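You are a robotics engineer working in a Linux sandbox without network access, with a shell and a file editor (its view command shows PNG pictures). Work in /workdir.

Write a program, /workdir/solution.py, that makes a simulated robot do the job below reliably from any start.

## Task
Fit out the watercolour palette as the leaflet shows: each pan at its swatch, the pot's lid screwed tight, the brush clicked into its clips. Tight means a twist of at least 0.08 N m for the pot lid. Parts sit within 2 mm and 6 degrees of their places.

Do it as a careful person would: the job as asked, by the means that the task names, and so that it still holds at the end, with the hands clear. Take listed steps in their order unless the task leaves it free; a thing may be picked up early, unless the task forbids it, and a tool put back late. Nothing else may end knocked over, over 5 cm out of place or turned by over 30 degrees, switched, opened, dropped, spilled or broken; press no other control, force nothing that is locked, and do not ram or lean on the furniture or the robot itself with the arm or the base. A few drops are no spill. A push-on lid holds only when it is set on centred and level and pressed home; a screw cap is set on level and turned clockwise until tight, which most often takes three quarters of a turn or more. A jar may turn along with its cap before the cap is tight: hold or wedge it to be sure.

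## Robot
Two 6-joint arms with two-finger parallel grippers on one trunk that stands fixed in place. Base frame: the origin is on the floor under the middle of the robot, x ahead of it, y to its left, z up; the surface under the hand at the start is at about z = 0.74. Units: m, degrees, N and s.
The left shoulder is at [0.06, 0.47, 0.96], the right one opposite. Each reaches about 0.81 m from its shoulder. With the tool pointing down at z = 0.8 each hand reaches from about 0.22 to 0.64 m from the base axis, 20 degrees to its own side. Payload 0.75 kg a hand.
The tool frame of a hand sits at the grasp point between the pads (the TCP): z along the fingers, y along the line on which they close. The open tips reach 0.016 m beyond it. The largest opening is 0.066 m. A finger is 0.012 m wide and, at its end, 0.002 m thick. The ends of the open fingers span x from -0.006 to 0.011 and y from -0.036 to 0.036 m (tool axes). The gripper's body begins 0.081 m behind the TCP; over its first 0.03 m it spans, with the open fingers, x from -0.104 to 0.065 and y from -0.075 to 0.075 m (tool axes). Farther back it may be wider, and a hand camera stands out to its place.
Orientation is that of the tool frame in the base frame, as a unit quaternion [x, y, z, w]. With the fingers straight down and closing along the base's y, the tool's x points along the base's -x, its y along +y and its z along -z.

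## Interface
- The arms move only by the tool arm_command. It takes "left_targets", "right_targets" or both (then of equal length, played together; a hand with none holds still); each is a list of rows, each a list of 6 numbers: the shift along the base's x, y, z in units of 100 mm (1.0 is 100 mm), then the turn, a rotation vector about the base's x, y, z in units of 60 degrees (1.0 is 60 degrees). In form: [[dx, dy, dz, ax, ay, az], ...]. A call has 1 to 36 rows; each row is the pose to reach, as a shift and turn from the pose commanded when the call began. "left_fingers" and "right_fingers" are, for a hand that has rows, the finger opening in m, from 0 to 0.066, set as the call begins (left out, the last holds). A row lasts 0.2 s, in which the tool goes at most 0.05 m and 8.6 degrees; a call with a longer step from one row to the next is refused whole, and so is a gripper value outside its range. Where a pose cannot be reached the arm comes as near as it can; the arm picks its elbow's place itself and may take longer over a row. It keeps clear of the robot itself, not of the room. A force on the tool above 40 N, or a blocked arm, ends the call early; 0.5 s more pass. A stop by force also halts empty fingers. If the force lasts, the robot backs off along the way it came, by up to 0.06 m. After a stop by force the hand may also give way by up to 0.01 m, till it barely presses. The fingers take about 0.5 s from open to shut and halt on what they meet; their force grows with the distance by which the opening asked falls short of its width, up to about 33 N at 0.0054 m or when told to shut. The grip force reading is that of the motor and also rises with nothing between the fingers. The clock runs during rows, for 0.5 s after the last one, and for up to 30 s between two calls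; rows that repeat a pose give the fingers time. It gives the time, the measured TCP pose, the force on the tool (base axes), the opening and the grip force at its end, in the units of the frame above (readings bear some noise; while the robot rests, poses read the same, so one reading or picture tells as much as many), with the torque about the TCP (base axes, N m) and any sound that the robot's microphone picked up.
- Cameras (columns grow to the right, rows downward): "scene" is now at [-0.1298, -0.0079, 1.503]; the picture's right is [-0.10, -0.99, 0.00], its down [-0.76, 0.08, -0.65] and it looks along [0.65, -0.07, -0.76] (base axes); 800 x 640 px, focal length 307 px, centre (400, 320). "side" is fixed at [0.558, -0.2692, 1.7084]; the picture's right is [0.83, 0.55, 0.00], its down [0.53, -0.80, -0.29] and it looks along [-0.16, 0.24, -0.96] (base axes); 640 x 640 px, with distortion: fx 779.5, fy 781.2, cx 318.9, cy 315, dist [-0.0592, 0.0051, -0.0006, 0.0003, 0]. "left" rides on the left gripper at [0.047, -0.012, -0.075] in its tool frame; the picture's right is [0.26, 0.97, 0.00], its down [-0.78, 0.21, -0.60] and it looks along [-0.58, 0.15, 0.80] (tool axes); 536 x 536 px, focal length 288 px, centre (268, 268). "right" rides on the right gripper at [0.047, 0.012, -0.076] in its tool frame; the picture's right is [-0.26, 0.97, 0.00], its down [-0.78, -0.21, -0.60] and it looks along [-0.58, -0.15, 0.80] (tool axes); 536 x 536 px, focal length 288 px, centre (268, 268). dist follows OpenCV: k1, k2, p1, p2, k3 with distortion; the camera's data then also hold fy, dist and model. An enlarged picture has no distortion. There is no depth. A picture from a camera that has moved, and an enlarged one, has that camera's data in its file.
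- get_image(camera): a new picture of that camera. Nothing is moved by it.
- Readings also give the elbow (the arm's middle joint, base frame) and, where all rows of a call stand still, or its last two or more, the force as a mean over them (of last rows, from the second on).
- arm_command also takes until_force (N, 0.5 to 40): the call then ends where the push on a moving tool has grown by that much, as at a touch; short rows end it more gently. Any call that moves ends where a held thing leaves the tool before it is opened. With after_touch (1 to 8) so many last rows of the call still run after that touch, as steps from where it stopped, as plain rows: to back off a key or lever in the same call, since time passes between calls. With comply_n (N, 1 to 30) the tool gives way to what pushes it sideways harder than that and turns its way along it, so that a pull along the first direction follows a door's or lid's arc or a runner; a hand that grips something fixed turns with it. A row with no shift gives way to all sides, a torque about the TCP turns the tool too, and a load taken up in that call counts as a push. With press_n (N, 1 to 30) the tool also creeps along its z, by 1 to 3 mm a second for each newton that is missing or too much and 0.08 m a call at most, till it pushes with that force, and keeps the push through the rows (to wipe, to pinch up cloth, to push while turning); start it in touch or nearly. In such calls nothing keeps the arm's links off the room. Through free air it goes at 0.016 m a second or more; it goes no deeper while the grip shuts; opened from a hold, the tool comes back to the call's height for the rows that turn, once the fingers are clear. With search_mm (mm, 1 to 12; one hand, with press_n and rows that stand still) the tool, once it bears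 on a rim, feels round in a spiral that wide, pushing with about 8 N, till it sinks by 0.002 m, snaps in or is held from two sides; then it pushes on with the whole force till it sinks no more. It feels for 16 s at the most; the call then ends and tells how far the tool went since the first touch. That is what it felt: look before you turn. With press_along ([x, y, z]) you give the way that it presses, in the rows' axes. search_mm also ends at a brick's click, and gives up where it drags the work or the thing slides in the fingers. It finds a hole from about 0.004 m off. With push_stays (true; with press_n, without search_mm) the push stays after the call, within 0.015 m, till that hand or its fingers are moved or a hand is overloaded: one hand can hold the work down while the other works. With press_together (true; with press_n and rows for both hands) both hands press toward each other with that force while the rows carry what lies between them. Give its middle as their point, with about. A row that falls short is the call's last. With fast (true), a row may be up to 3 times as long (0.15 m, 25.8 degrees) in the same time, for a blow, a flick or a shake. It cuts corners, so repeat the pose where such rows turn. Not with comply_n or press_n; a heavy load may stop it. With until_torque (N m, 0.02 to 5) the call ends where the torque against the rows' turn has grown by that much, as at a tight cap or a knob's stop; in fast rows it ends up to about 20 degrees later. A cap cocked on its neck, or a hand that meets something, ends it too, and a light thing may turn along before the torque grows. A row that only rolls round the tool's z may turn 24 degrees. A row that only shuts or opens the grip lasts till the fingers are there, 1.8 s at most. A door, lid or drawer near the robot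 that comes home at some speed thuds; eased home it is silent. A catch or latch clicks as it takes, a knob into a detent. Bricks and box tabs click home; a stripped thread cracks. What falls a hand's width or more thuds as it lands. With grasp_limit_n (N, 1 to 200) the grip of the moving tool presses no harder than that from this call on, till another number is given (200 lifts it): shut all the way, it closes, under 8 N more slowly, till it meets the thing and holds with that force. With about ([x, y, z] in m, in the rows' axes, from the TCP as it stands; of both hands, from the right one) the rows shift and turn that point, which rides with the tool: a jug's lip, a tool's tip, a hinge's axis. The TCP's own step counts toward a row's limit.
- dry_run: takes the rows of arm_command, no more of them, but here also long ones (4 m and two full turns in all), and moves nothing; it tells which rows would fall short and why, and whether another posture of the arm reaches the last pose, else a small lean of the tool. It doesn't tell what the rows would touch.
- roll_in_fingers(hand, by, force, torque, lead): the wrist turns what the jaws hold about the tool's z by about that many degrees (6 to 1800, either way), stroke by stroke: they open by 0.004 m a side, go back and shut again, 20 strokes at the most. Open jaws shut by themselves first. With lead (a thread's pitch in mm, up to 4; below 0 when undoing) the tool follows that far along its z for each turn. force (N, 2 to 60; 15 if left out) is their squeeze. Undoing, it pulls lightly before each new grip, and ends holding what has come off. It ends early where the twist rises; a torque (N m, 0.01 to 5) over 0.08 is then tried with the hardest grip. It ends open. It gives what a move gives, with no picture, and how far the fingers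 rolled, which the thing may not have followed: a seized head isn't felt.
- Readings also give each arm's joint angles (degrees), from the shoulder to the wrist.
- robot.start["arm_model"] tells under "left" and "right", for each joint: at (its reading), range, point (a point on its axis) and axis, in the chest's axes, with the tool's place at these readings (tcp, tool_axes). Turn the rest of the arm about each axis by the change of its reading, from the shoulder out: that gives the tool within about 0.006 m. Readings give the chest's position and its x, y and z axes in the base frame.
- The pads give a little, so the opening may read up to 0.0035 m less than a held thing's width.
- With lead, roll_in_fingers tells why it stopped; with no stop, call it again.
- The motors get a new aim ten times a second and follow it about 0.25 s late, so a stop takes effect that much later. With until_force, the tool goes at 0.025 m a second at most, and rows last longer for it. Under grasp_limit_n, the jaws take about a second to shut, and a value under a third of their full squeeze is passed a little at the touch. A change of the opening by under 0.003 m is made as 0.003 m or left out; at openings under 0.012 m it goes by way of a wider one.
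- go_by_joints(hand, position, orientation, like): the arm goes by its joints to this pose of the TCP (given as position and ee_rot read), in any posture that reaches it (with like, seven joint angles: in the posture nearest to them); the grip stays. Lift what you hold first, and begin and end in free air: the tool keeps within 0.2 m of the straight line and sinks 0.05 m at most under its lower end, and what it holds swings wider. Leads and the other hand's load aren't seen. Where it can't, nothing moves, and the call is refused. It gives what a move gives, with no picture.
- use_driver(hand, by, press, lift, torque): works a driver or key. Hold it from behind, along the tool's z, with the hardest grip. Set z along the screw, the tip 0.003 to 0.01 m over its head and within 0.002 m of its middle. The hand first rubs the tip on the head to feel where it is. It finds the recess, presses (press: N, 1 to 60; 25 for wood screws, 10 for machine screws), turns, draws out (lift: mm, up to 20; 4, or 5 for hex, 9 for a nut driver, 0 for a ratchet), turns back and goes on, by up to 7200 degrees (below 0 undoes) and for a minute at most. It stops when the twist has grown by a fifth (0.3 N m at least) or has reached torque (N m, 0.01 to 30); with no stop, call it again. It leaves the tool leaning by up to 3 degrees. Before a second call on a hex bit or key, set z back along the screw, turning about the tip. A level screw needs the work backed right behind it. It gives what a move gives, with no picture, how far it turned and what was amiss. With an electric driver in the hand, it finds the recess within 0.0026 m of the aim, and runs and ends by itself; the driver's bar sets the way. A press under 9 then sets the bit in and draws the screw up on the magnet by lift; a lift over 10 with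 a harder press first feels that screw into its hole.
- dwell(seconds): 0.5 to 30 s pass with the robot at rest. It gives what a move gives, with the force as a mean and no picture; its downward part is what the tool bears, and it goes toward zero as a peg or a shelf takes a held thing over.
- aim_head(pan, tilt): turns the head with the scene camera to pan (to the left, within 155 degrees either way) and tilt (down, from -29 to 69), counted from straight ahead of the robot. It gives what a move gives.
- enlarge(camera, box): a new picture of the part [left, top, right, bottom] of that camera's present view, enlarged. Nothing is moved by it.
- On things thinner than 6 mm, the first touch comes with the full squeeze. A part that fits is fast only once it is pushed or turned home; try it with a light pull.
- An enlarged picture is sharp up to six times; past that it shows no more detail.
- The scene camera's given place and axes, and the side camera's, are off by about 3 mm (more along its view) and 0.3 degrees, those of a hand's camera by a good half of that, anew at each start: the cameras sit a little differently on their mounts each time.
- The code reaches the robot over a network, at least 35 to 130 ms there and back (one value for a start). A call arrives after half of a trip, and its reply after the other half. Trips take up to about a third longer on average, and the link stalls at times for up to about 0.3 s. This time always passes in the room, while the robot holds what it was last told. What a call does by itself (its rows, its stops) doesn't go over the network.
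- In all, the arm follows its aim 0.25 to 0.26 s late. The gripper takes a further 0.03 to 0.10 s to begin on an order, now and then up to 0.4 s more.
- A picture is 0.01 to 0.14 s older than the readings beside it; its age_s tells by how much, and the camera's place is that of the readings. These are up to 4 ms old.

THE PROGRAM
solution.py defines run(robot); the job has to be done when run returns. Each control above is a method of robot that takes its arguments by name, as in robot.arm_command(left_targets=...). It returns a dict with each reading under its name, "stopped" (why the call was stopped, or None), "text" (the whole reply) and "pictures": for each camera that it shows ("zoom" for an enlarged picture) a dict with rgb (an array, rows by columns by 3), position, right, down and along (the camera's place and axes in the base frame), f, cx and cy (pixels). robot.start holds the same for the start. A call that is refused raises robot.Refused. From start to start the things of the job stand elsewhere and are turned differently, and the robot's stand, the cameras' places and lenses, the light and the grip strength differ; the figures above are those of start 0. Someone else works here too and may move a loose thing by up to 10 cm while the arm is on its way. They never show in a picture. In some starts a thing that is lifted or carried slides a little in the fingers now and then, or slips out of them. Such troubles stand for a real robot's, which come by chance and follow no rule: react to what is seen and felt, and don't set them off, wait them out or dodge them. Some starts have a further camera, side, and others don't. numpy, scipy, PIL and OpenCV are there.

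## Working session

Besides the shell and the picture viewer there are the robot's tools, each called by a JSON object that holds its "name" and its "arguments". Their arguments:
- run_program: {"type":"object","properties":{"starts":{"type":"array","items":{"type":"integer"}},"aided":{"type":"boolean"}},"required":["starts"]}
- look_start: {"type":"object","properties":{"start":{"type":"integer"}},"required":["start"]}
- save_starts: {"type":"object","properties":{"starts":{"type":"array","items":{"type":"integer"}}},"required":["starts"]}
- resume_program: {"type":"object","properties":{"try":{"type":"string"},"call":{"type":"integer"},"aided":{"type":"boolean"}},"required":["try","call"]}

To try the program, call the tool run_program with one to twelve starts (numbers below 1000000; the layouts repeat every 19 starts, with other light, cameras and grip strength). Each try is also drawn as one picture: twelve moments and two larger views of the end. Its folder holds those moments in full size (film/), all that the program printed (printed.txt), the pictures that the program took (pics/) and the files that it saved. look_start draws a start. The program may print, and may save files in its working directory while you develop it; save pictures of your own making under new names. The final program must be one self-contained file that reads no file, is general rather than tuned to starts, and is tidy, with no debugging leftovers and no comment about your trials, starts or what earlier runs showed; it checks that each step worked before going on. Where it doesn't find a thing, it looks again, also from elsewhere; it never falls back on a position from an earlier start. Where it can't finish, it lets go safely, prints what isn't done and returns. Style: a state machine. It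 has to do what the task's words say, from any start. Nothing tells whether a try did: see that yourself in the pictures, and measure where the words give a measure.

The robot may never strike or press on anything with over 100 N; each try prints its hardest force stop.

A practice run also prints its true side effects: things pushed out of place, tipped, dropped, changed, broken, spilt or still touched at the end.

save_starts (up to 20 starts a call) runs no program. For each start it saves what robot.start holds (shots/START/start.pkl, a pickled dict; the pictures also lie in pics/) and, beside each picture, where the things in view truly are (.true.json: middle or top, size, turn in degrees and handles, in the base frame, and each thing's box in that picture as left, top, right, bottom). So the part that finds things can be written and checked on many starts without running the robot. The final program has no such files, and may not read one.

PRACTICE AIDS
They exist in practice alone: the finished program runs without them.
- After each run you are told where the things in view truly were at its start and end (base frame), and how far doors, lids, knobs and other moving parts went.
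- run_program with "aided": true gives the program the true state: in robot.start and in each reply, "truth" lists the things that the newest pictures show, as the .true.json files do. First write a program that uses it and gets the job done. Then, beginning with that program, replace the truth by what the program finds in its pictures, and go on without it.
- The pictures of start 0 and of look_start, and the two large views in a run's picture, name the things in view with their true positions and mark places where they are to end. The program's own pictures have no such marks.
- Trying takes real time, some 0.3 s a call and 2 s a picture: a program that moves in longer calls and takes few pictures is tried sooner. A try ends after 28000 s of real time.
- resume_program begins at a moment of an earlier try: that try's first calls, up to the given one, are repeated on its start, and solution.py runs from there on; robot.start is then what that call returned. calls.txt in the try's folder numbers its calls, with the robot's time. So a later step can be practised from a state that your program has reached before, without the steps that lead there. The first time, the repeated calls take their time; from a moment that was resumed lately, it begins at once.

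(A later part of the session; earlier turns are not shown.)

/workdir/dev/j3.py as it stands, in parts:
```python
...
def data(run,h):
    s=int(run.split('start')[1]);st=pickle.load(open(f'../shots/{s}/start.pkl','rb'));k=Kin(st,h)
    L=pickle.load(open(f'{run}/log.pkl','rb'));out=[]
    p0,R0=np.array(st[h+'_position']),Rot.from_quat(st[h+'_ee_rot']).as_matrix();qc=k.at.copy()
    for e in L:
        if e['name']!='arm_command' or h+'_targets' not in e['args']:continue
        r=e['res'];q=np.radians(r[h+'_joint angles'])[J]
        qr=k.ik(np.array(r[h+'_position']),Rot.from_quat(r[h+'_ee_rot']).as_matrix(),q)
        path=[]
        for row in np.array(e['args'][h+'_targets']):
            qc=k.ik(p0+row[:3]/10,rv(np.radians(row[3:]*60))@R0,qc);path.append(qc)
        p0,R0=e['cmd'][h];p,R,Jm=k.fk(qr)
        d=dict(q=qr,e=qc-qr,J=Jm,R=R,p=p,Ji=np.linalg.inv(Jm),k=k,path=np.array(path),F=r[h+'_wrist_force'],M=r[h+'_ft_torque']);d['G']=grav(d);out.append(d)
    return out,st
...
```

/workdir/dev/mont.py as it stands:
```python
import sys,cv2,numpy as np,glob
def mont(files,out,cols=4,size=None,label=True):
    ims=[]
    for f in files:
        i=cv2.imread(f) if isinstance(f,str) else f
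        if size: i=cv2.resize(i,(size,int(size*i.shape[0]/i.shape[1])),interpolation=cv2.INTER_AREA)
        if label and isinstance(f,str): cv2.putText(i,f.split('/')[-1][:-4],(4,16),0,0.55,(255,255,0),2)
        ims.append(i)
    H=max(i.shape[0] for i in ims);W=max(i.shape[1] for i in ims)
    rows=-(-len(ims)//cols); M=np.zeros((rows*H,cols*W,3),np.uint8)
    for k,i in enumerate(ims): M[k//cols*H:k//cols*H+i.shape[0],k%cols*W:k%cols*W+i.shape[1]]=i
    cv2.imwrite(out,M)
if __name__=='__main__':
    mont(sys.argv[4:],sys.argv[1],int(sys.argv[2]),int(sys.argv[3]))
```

View /workdir/v/a.png

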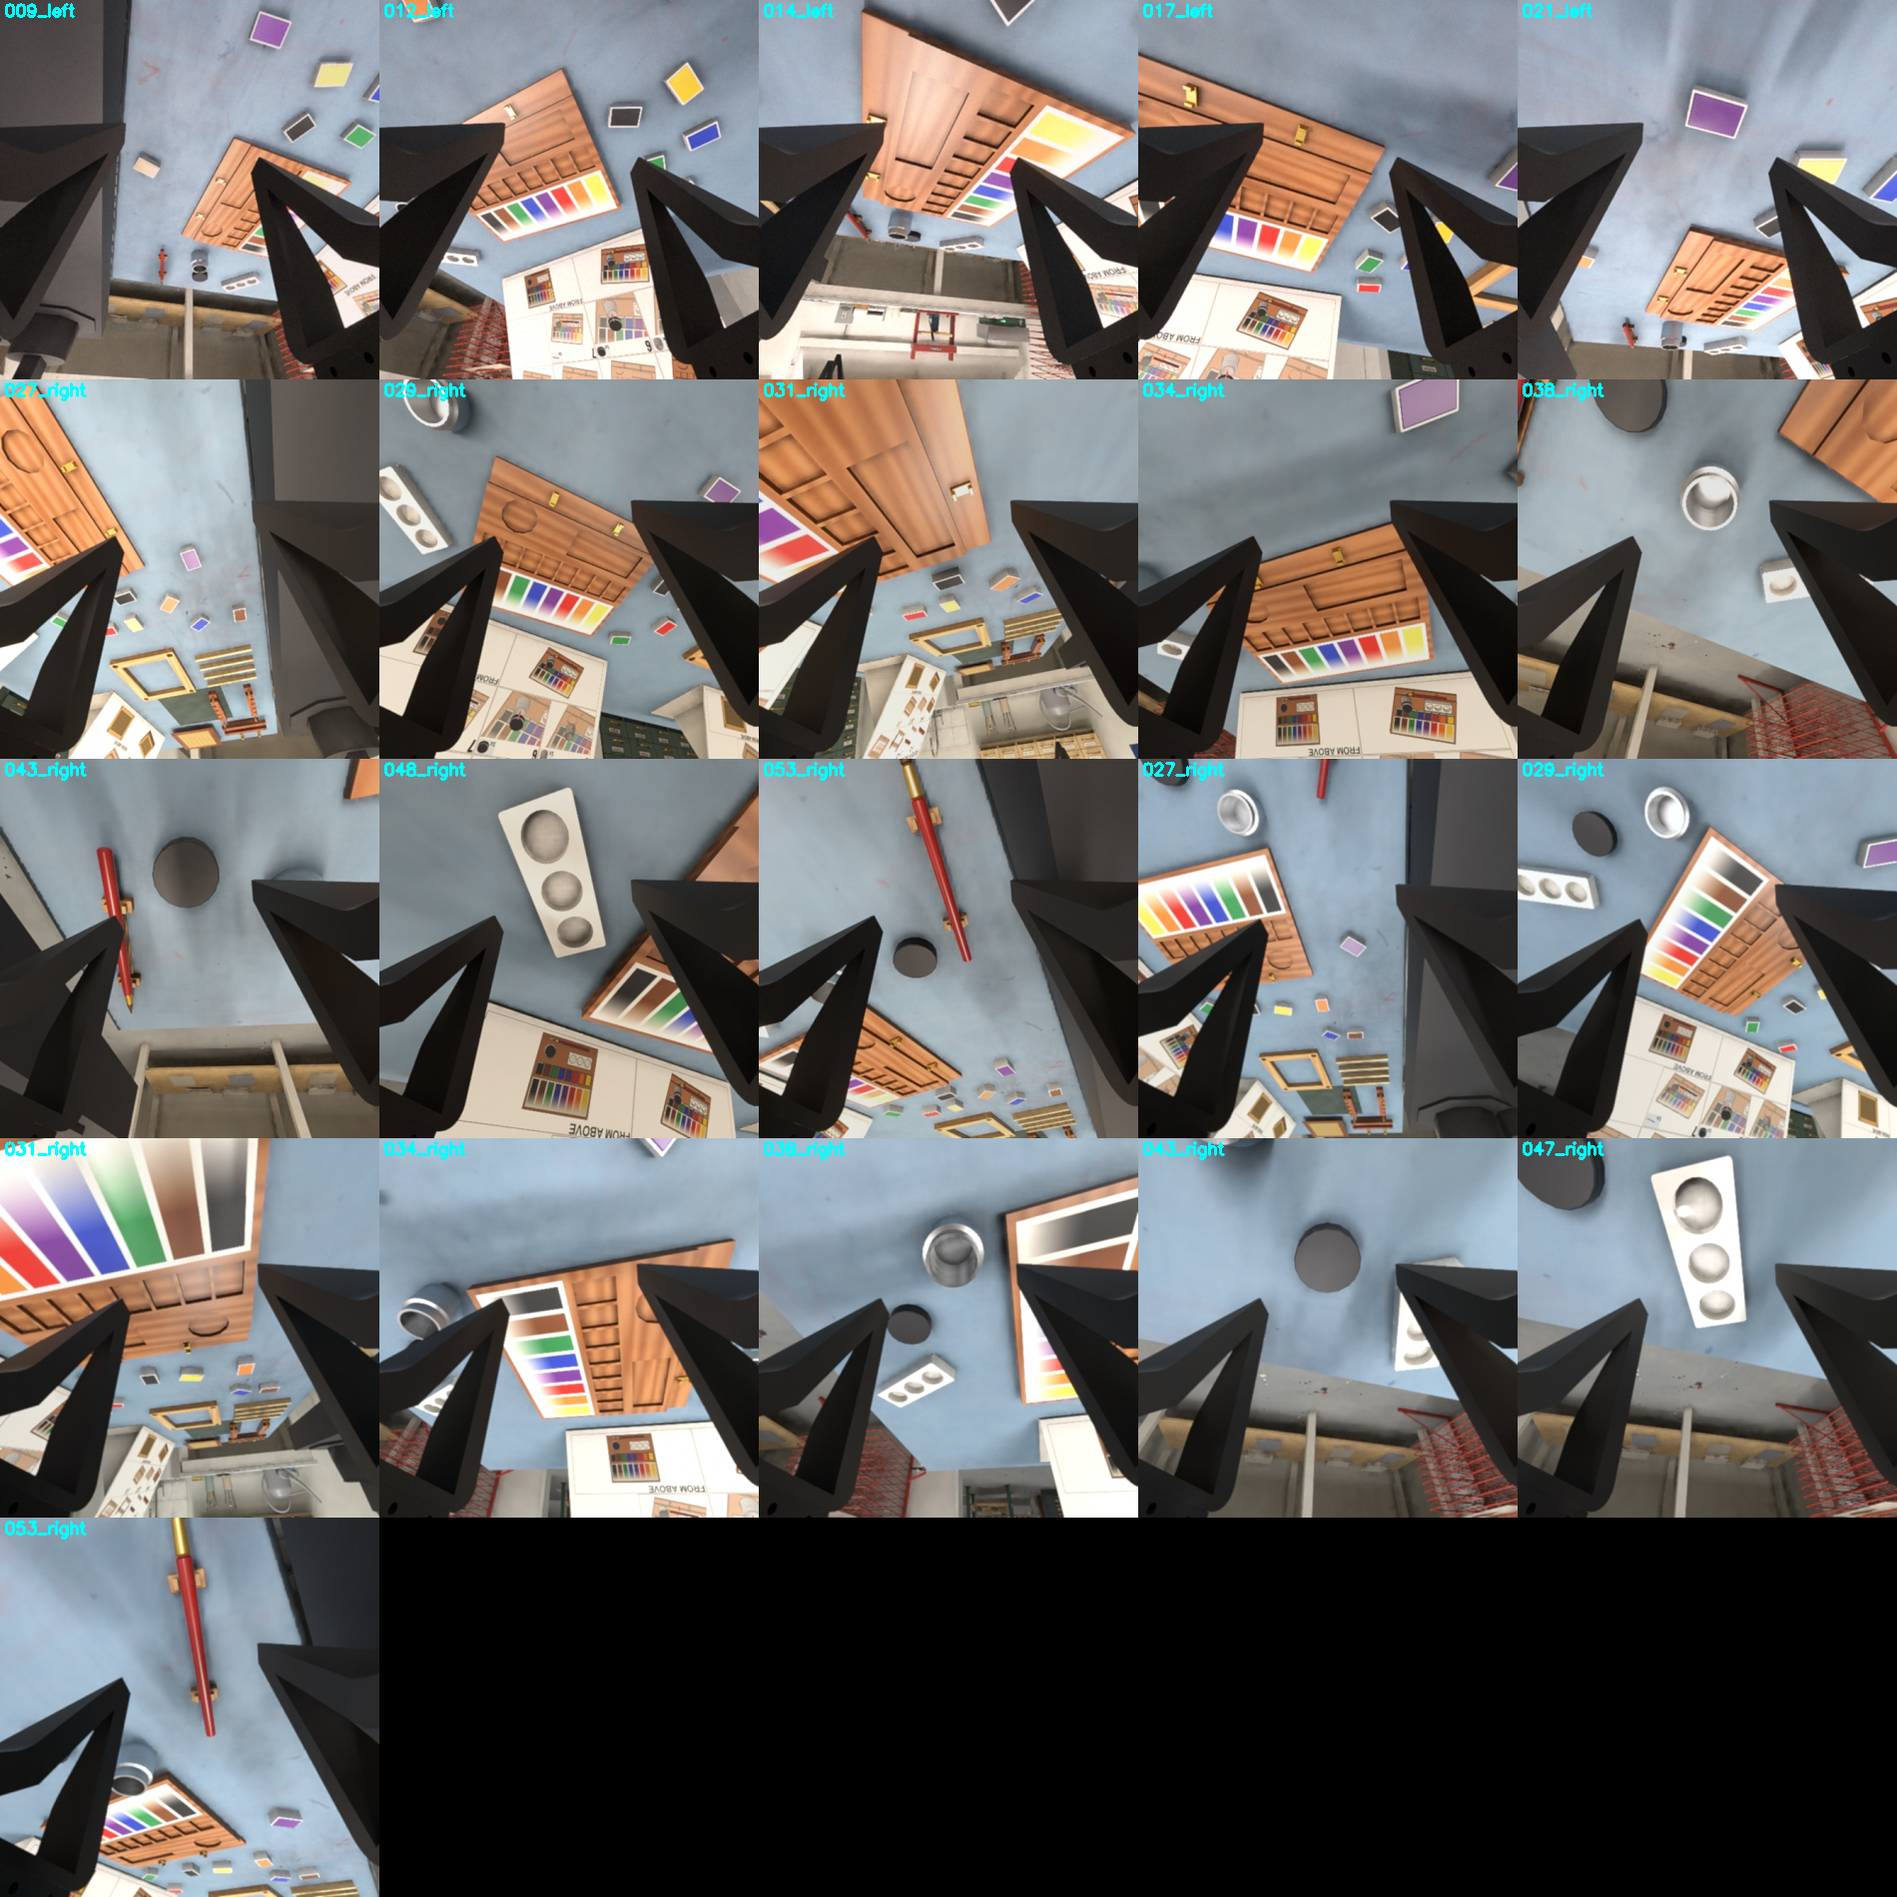

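View /workdir/v/b.png

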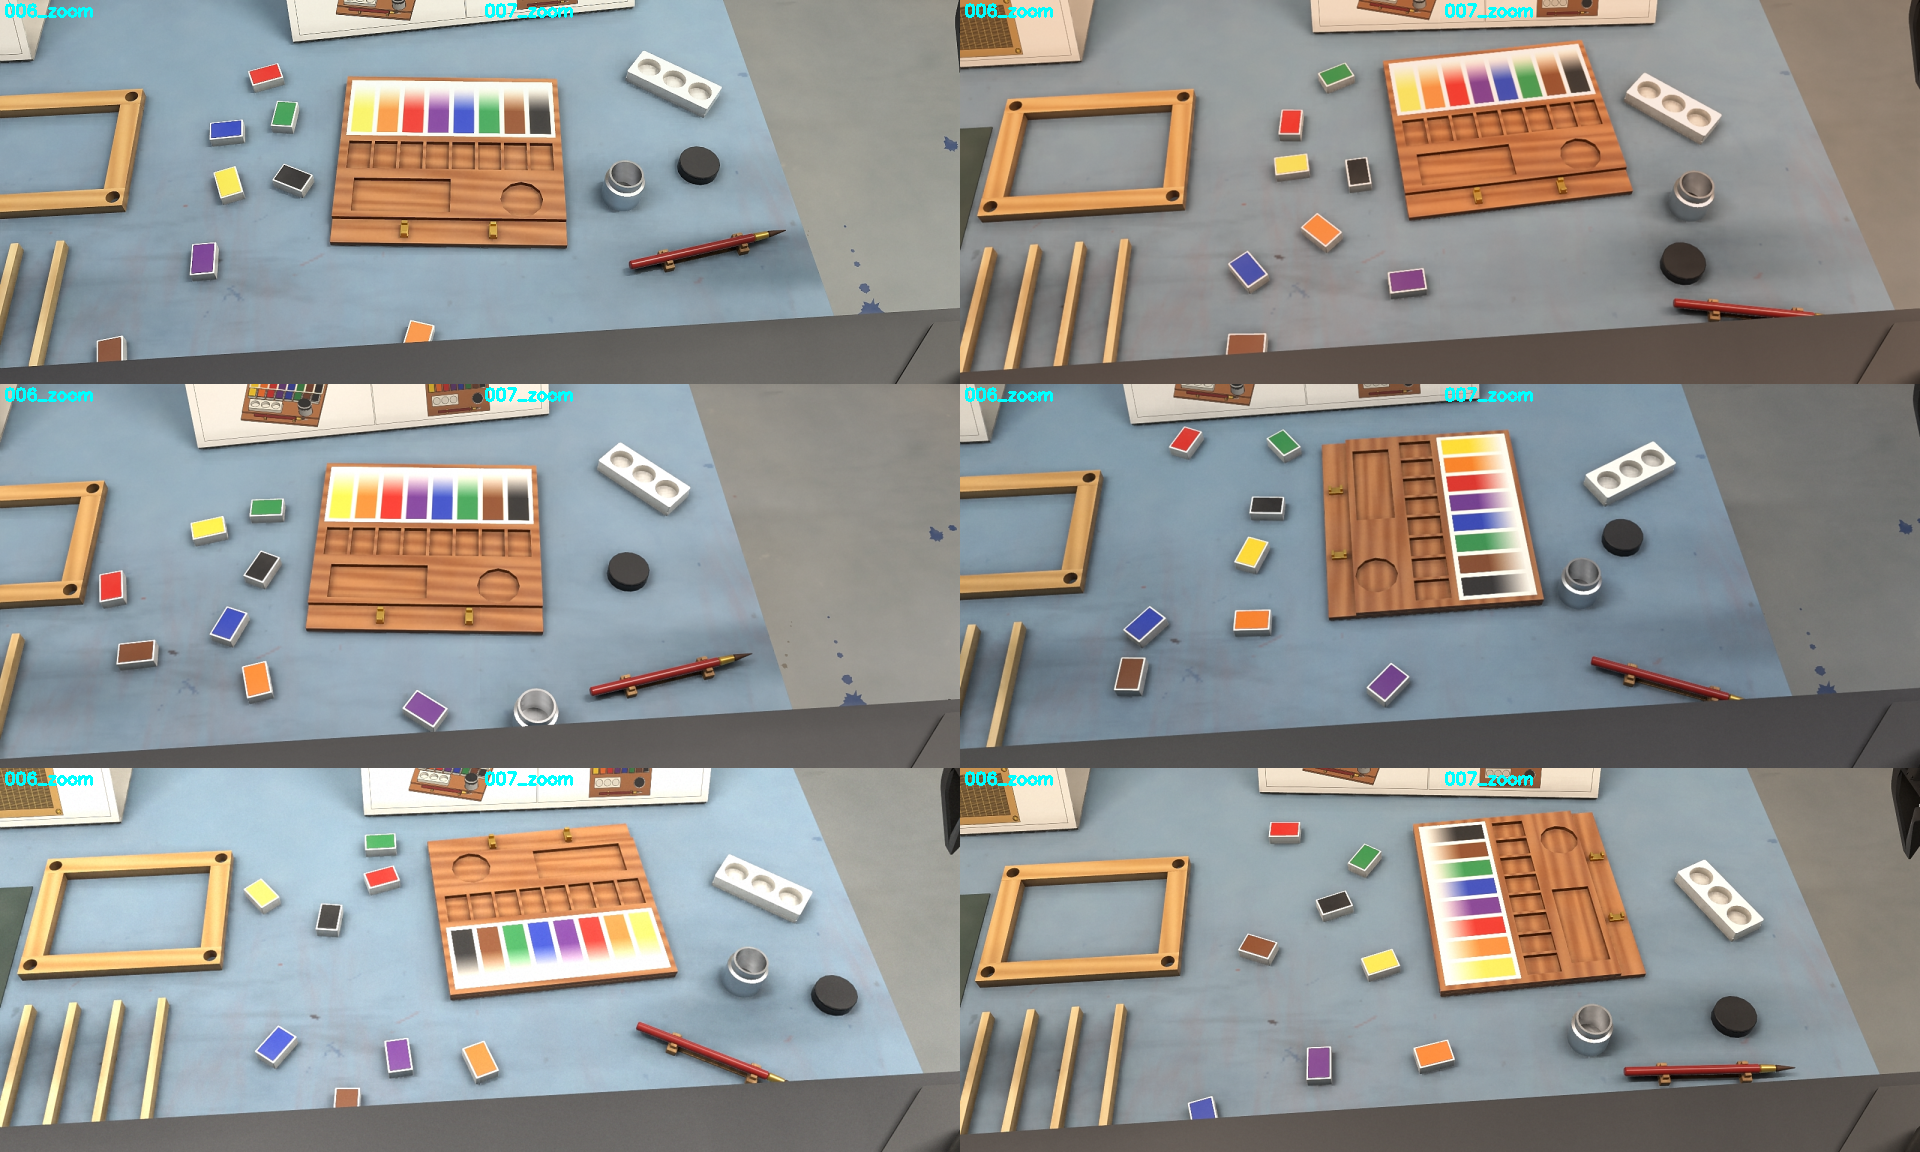

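```bash
cd /workdir; ls runs/006_start0/pics/*.png | tr '\n' ' '; python3 dev/mont.py v/a.png 3 600 runs/006_start0/pics/0{16,21,27,33,39}_zoom.png runs/002_start0/pics/012_zoom.png
```

```text
runs/006_start0/pics/000_left.png runs/006_start0/pics/000_right.png runs/006_start0/pics/000_scene.png runs/006_start0/pics/000_side.png runs/006_start0/pics/004_zoom.png runs/006_start0/pics/005_zoom.png runs/006_start0/pics/007_zoom.png runs/006_start0/pics/008_zoom.png runs/006_start0/pics/015_right.png runs/006_start0/pics/016_zoom.png runs/006_start0/pics/020_right.png runs/006_start0/pics/021_zoom.png runs/006_start0/pics/026_right.png runs/006_start0/pics/027_zoom.png runs/006_start0/pics/032_right.png runs/006_start0/pics/033_zoom.png runs/006_start0/pics/038_right.png runs/006_start0/pics/039_zoom.png runs/006_start0/pics/047_left.png 
```

View /workdir/v/a.png

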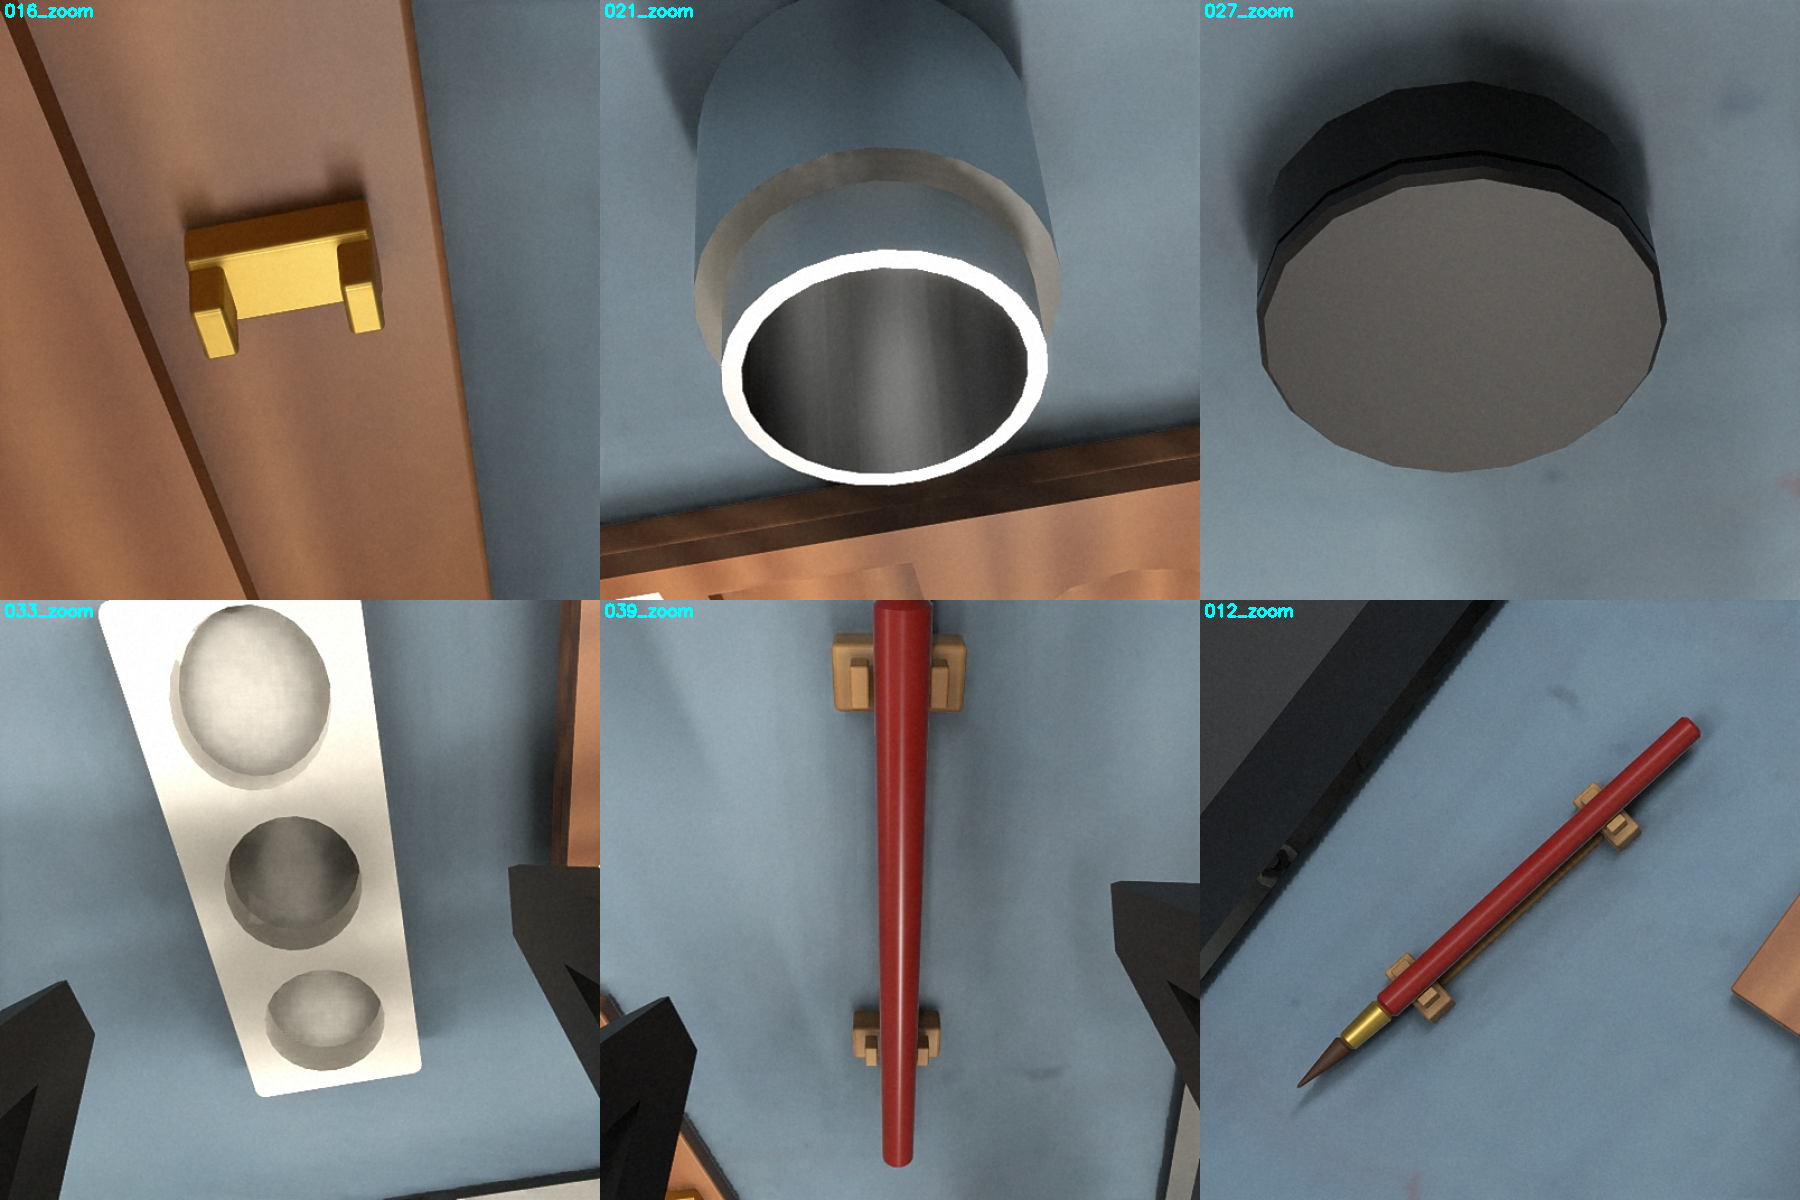

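```bash
mkdir -p /workdir/src; cd /workdir
cat > src/00_head.py <<'EOF'
"""Fit out the watercolour palette: pans, mixing dish, pot, lid and brush, in the leaflet's order.

The head camera finds the things. Each hand camera then measures a part against the fingers and
against its place by fitting edge models to the picture, which also calibrates that arm.
Poses are 4x4 matrices in metres; shapes are written down in millimetres.
"""
import itertools

import cv2
import numpy as np
from scipy.ndimage import gaussian_filter1d, maximum_filter
from scipy.optimize import linear_sum_assignment
from scipy.spatial.transform import Rotation

MM = 0.001
DEG = np.pi / 180
X, Y, Z = np.eye(3)
inv = np.linalg.inv
norm = np.linalg.norm


# ---------------------------------------------------------------- poses

def rot(vector):
    return cv2.Rodrigues(np.asarray(vector, float))[0]


def rotvec(matrix):
    return Rotation.from_matrix(matrix[:3, :3]).as_rotvec()


def frame(rotation=np.eye(3), position=(0, 0, 0)):
    pose = np.eye(4)
    pose[:3, :3], pose[:3, 3] = rotation, position
    return pose


def shift(x=0.0, y=0.0, z=0.0):
    return frame(position=(x, y, z))


def turn(axis, angle):
    return frame(rot(np.asarray(axis) * angle))


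def flat(x, y, z, yaw):
    return frame(rot(Z * yaw), (x, y, z))


def twist(vector):
    return frame(rot(vector[3:]), vector[:3])


def untwist(pose):
    return np.r_[pose[:3, 3], rotvec(pose)]


def apply(pose, points):
    return np.asarray(points) @ pose[:3, :3].T + pose[:3, 3]


def yaw_of(pose):
    return np.arctan2(pose[1, 0], pose[0, 0])


def tilt_of(pose):
    return np.arccos(np.clip(pose[2, 2], -1, 1))


def spread(side, height, tilt, yaw):
    """Covariance of a pose in its own frame, from standard deviations in mm and degrees."""
    return np.diag(np.r_[np.array([side, side, height]) * MM, np.array([tilt, tilt, yaw]) * DEG] ** 2)


EOF
cat > src/20_vision.py <<'EOF'
# ---------------------------------------------------------------- pictures

class Shot:
    """A picture, the pose of its camera, and a mask of what the robot or a part hides in it."""

    def __init__(self, picture, pose=None):
        self.rgb = picture["rgb"].astype(np.float32)
        self.focal = picture["f"]
        self.centre = np.array([picture["cx"], picture["cy"]])
        axes = np.stack([picture["right"], picture["down"], picture["along"]], 1)
        given = frame(Rotation.from_matrix(axes).as_matrix(), picture["position"])
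        self.pose = given if pose is None else pose
        self.hidden = np.zeros(self.rgb.shape[:2], np.uint8)
        self.hidden[:3] = self.hidden[-3:] = self.hidden[:, :3] = self.hidden[:, -3:] = 1

    def project(self, points):
        local = (points - self.pose[:3, 3]) @ self.pose[:3, :3]
        return local[..., :2] / np.maximum(local[..., 2:], 1e-4) * self.focal + self.centre

    def hide(self, points, margin=2):
        hull = cv2.convexHull(np.clip(self.project(points), -9000, 9000).astype(np.int32))
        cv2.fillConvexPoly(self.hidden, hull, 1)
        cv2.polylines(self.hidden, [hull], True, 1, 2 * margin + 1)

    def shows(self, pixels):
        height, width = self.hidden.shape
        columns = np.clip(pixels[..., 0], 0, width - 1).astype(int)
        rows = np.clip(pixels[..., 1], 0, height - 1).astype(int)
        return self.hidden[rows, columns] == 0

    def sample(self, pixels):
        pixels = np.clip(pixels - 0.5, -9, 9000).astype(np.float32)
        return cv2.remap(self.rgb, pixels[..., 0], pixels[..., 1], cv2.INTER_LINEAR,
                         borderMode=cv2.BORDER_REPLICATE)

    def colour(self, pose, points):
        """Median colour at these points of a thing, or None where too few of them show."""
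        pixels = self.project(apply(pose, points))
        pixels = pixels[self.shows(pixels)]
        return np.median(self.sample(pixels[None])[0], 0) if len(pixels) > 0.2 * len(points) else None

    def from_above(self, pose, half, step):
        """The picture laid onto the xy plane of a pose: colours (rows are y) and where they show."""
        x, y = np.meshgrid(*[np.arange(-round(h / step), round(h / step) + 1) * step for h in half])
        pixels = self.project(apply(pose, np.stack([x, y, 0 * x], -1)))
        return self.sample(pixels), self.shows(pixels)

    def edges_near(self, pixels, normals, signs, reach):
        """Offsets along the normals to the strongest edge of the right sign, and which were found."""
        steps = np.arange(-reach - 2, reach + 2.01, 0.5)
        line = pixels[:, None] + normals[:, None] * steps[:, None]
        along = normals[:, None, ::-1] * [1, -1]
        profile = sum(self.sample(line + along * k) for k in (-1, 0, 1)) / 3
        slope = 2 * gaussian_filter1d(profile, 1.5, axis=1, order=1)
        strength = norm(slope, axis=2) * (slope.sum(2) * signs[:, None] >= 0)
        score = np.sqrt(strength) * np.exp(-0.5 * (steps / reach) ** 2) * self.shows(line)
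        score[:, 1:-1] *= (strength[:, 1:-1] >= strength[:, 2:]) & (strength[:, 1:-1] >= strength[:, :-2])
        score[:, :4] = score[:, -4:] = 0
        best, index = score.argmax(1).clip(1, len(steps) - 2), np.arange(len(pixels))
        before, peak, after = (strength[index, best + k] for k in (-1, 0, 1))
        fraction = np.clip(0.5 * (before - after) / np.minimum(before - 2 * peak + after, -1e-6), -1, 1)
        return steps[best] + 0.5 * fraction, (score[index, best] > 0) & (peak > 7)


class Fit:
    """The pose of a shape that best explains its edges in a picture, starting from a guess.

    info is what the picture alone tells about the pose; support is the share of the edge points in
    view that lie on an edge, and seen the share of all its edge points that are in view.
    """

    def __init__(self, shot, shape, guess, covariance, reaches=(6, 4, 2.5, 1.5), start=None):
        self.pose = guess if start is None else start
        self.info, self.support, self.seen = np.zeros((6, 6)), 0.0, 0.0
        prior, bloom = np.diag(np.r_[np.zeros(6), 1 / 0.3 ** 2]), 0.2
        prior[:6, :6] = inv(covariance)
        points, tangents, signs = shape.edges(apply(inv(self.pose), shot.pose[:3, 3]), reaches[0] > 8)
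        for reach in reaches:
            pixels = shot.project(apply(self.pose, points))
            along = shot.project(apply(self.pose, points + tangents * 1e-4)) - pixels
            normals = along[:, ::-1] * [1, -1] / (norm(along, axis=1)[:, None] + 1e-12)
            visible = shot.shows(pixels)
            self.seen = visible.mean()
            offsets, found = shot.edges_near(pixels, normals, signs, reach)
            found &= visible
            if found.sum() < 8:
                self.support = 0.0
                return
            local, normal, sign = points[found], normals[found], signs[found]
            target = pixels[found] + normal * offsets[found, None]
            moved = [shot.project(apply(self.pose @ twist(step), local)) for step in np.eye(6) * 1e-5]
            jacobian = np.stack([((m - pixels[found]) * normal).sum(1) / 1e-5 for m in moved] + [-sign], 1)
            noise = (0.2 * reach) ** 2 * max(1.0, found.sum() / 25)
            for _ in range(4):
                error = ((target - shot.project(apply(self.pose, local))) * normal).sum(1) + bloom * sign
                weighted = jacobian.T / (noise * (1 + (error / (0.25 * reach)) ** 2))
                off = np.r_[untwist(inv(guess) @ self.pose), bloom - 0.2]
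                step = np.linalg.solve(weighted @ jacobian + prior, weighted @ error - prior @ off)
                self.pose, bloom = self.pose @ twist(step[:6]), bloom + step[6]
        info = weighted @ jacobian
        self.info = info[:6, :6] - np.outer(info[:6, 6], info[6, :6]) / (info[6, 6] + prior[6, 6])
        self.support = (abs(error) < 0.8).sum() / visible.sum()
        self.count = (abs(error) < 0.8).sum()


def candidates(shots, shape, centre, half, count, step=MM):
    """Level poses in a box round a point at which the shape's top face matches edges in the pictures."""
    image, shown = 0, False
    for shot in shots:
        colours, shows = shot.from_above(shift(*centre), half, step)
        image, shown = np.where(shows[..., None], colours, image), shown | shows
    image = cv2.GaussianBlur(image.astype(np.float32), (0, 0), 0.7)
    dx, dy = (cv2.Sobel(image, -1, *order, scale=1 / 8) for order in ((1, 0), (0, 1)))
    weight = cv2.erode(shown.astype(np.uint8), np.ones((5, 5))) / ((dx ** 2 + dy ** 2).sum(2) + 8.0 ** 2)
    fields = (dx ** 2 - dy ** 2).sum(2) * weight, (2 * dx * dy).sum(2) * weight
    points, tangents, _ = shape.top.arrays()
    radius = norm(points[:, :2], axis=1).max()
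    size = int(radius / step) + 2
    yaws = np.arange(0, 2 * np.pi / shape.symmetry, 2 * step / radius) if shape.symmetry else np.zeros(1)
    best, best_yaw = np.full(shown.shape, -1.0), np.zeros(shown.shape)
    for yaw in yaws:
        cells = np.rint(apply(turn(Z, yaw), points)[:, :2] / step).astype(int) + size
        angles = 2 * (np.arctan2(tangents[:, 1], tangents[:, 0]) + yaw)
        score = 0
        for field, part in zip(fields, (np.cos(angles), np.sin(angles))):
            kernel = np.zeros((2 * size + 1,) * 2, np.float32)
            np.add.at(kernel, (cells[:, 1], cells[:, 0]), -part / len(points))
            score = score + cv2.filter2D(field, -1, kernel, borderType=cv2.BORDER_CONSTANT)
        best_yaw[score > best] = yaw
        best = np.maximum(best, score)
    peaks = np.argwhere(best == maximum_filter(best, 11))
    peaks = peaks[np.argsort(-best[tuple(peaks.T)])[:count]]
    middle = np.array(shown.shape) // 2
    return [flat(*(centre + np.r_[(peak - middle)[::-1] * step, 0]), best_yaw[tuple(peak)]) for peak in peaks]


EOF
python3 - <<'EOF'
import cv2
a=cv2.imread('/workdir/runs/006_start0/pics/047_left.png');b=cv2.imread('/workdir/runs/005_start1/pics/021_left.png');c=cv2.imread('/workdir/runs/005_start4/pics/034_right.png')
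import numpy as np
def z(i,x,y,s=130): return cv2.resize(i[y:y+s,x:x+s],None,fx=4.5,fy=4.5,interpolation=cv2.INTER_CUBIC)
cv2.imwrite('/workdir/v/a.png',np.hstack([z(a,200,130),z(b,215,95),z(c,345,0)]))
EOF
```

```text
(no output)
```

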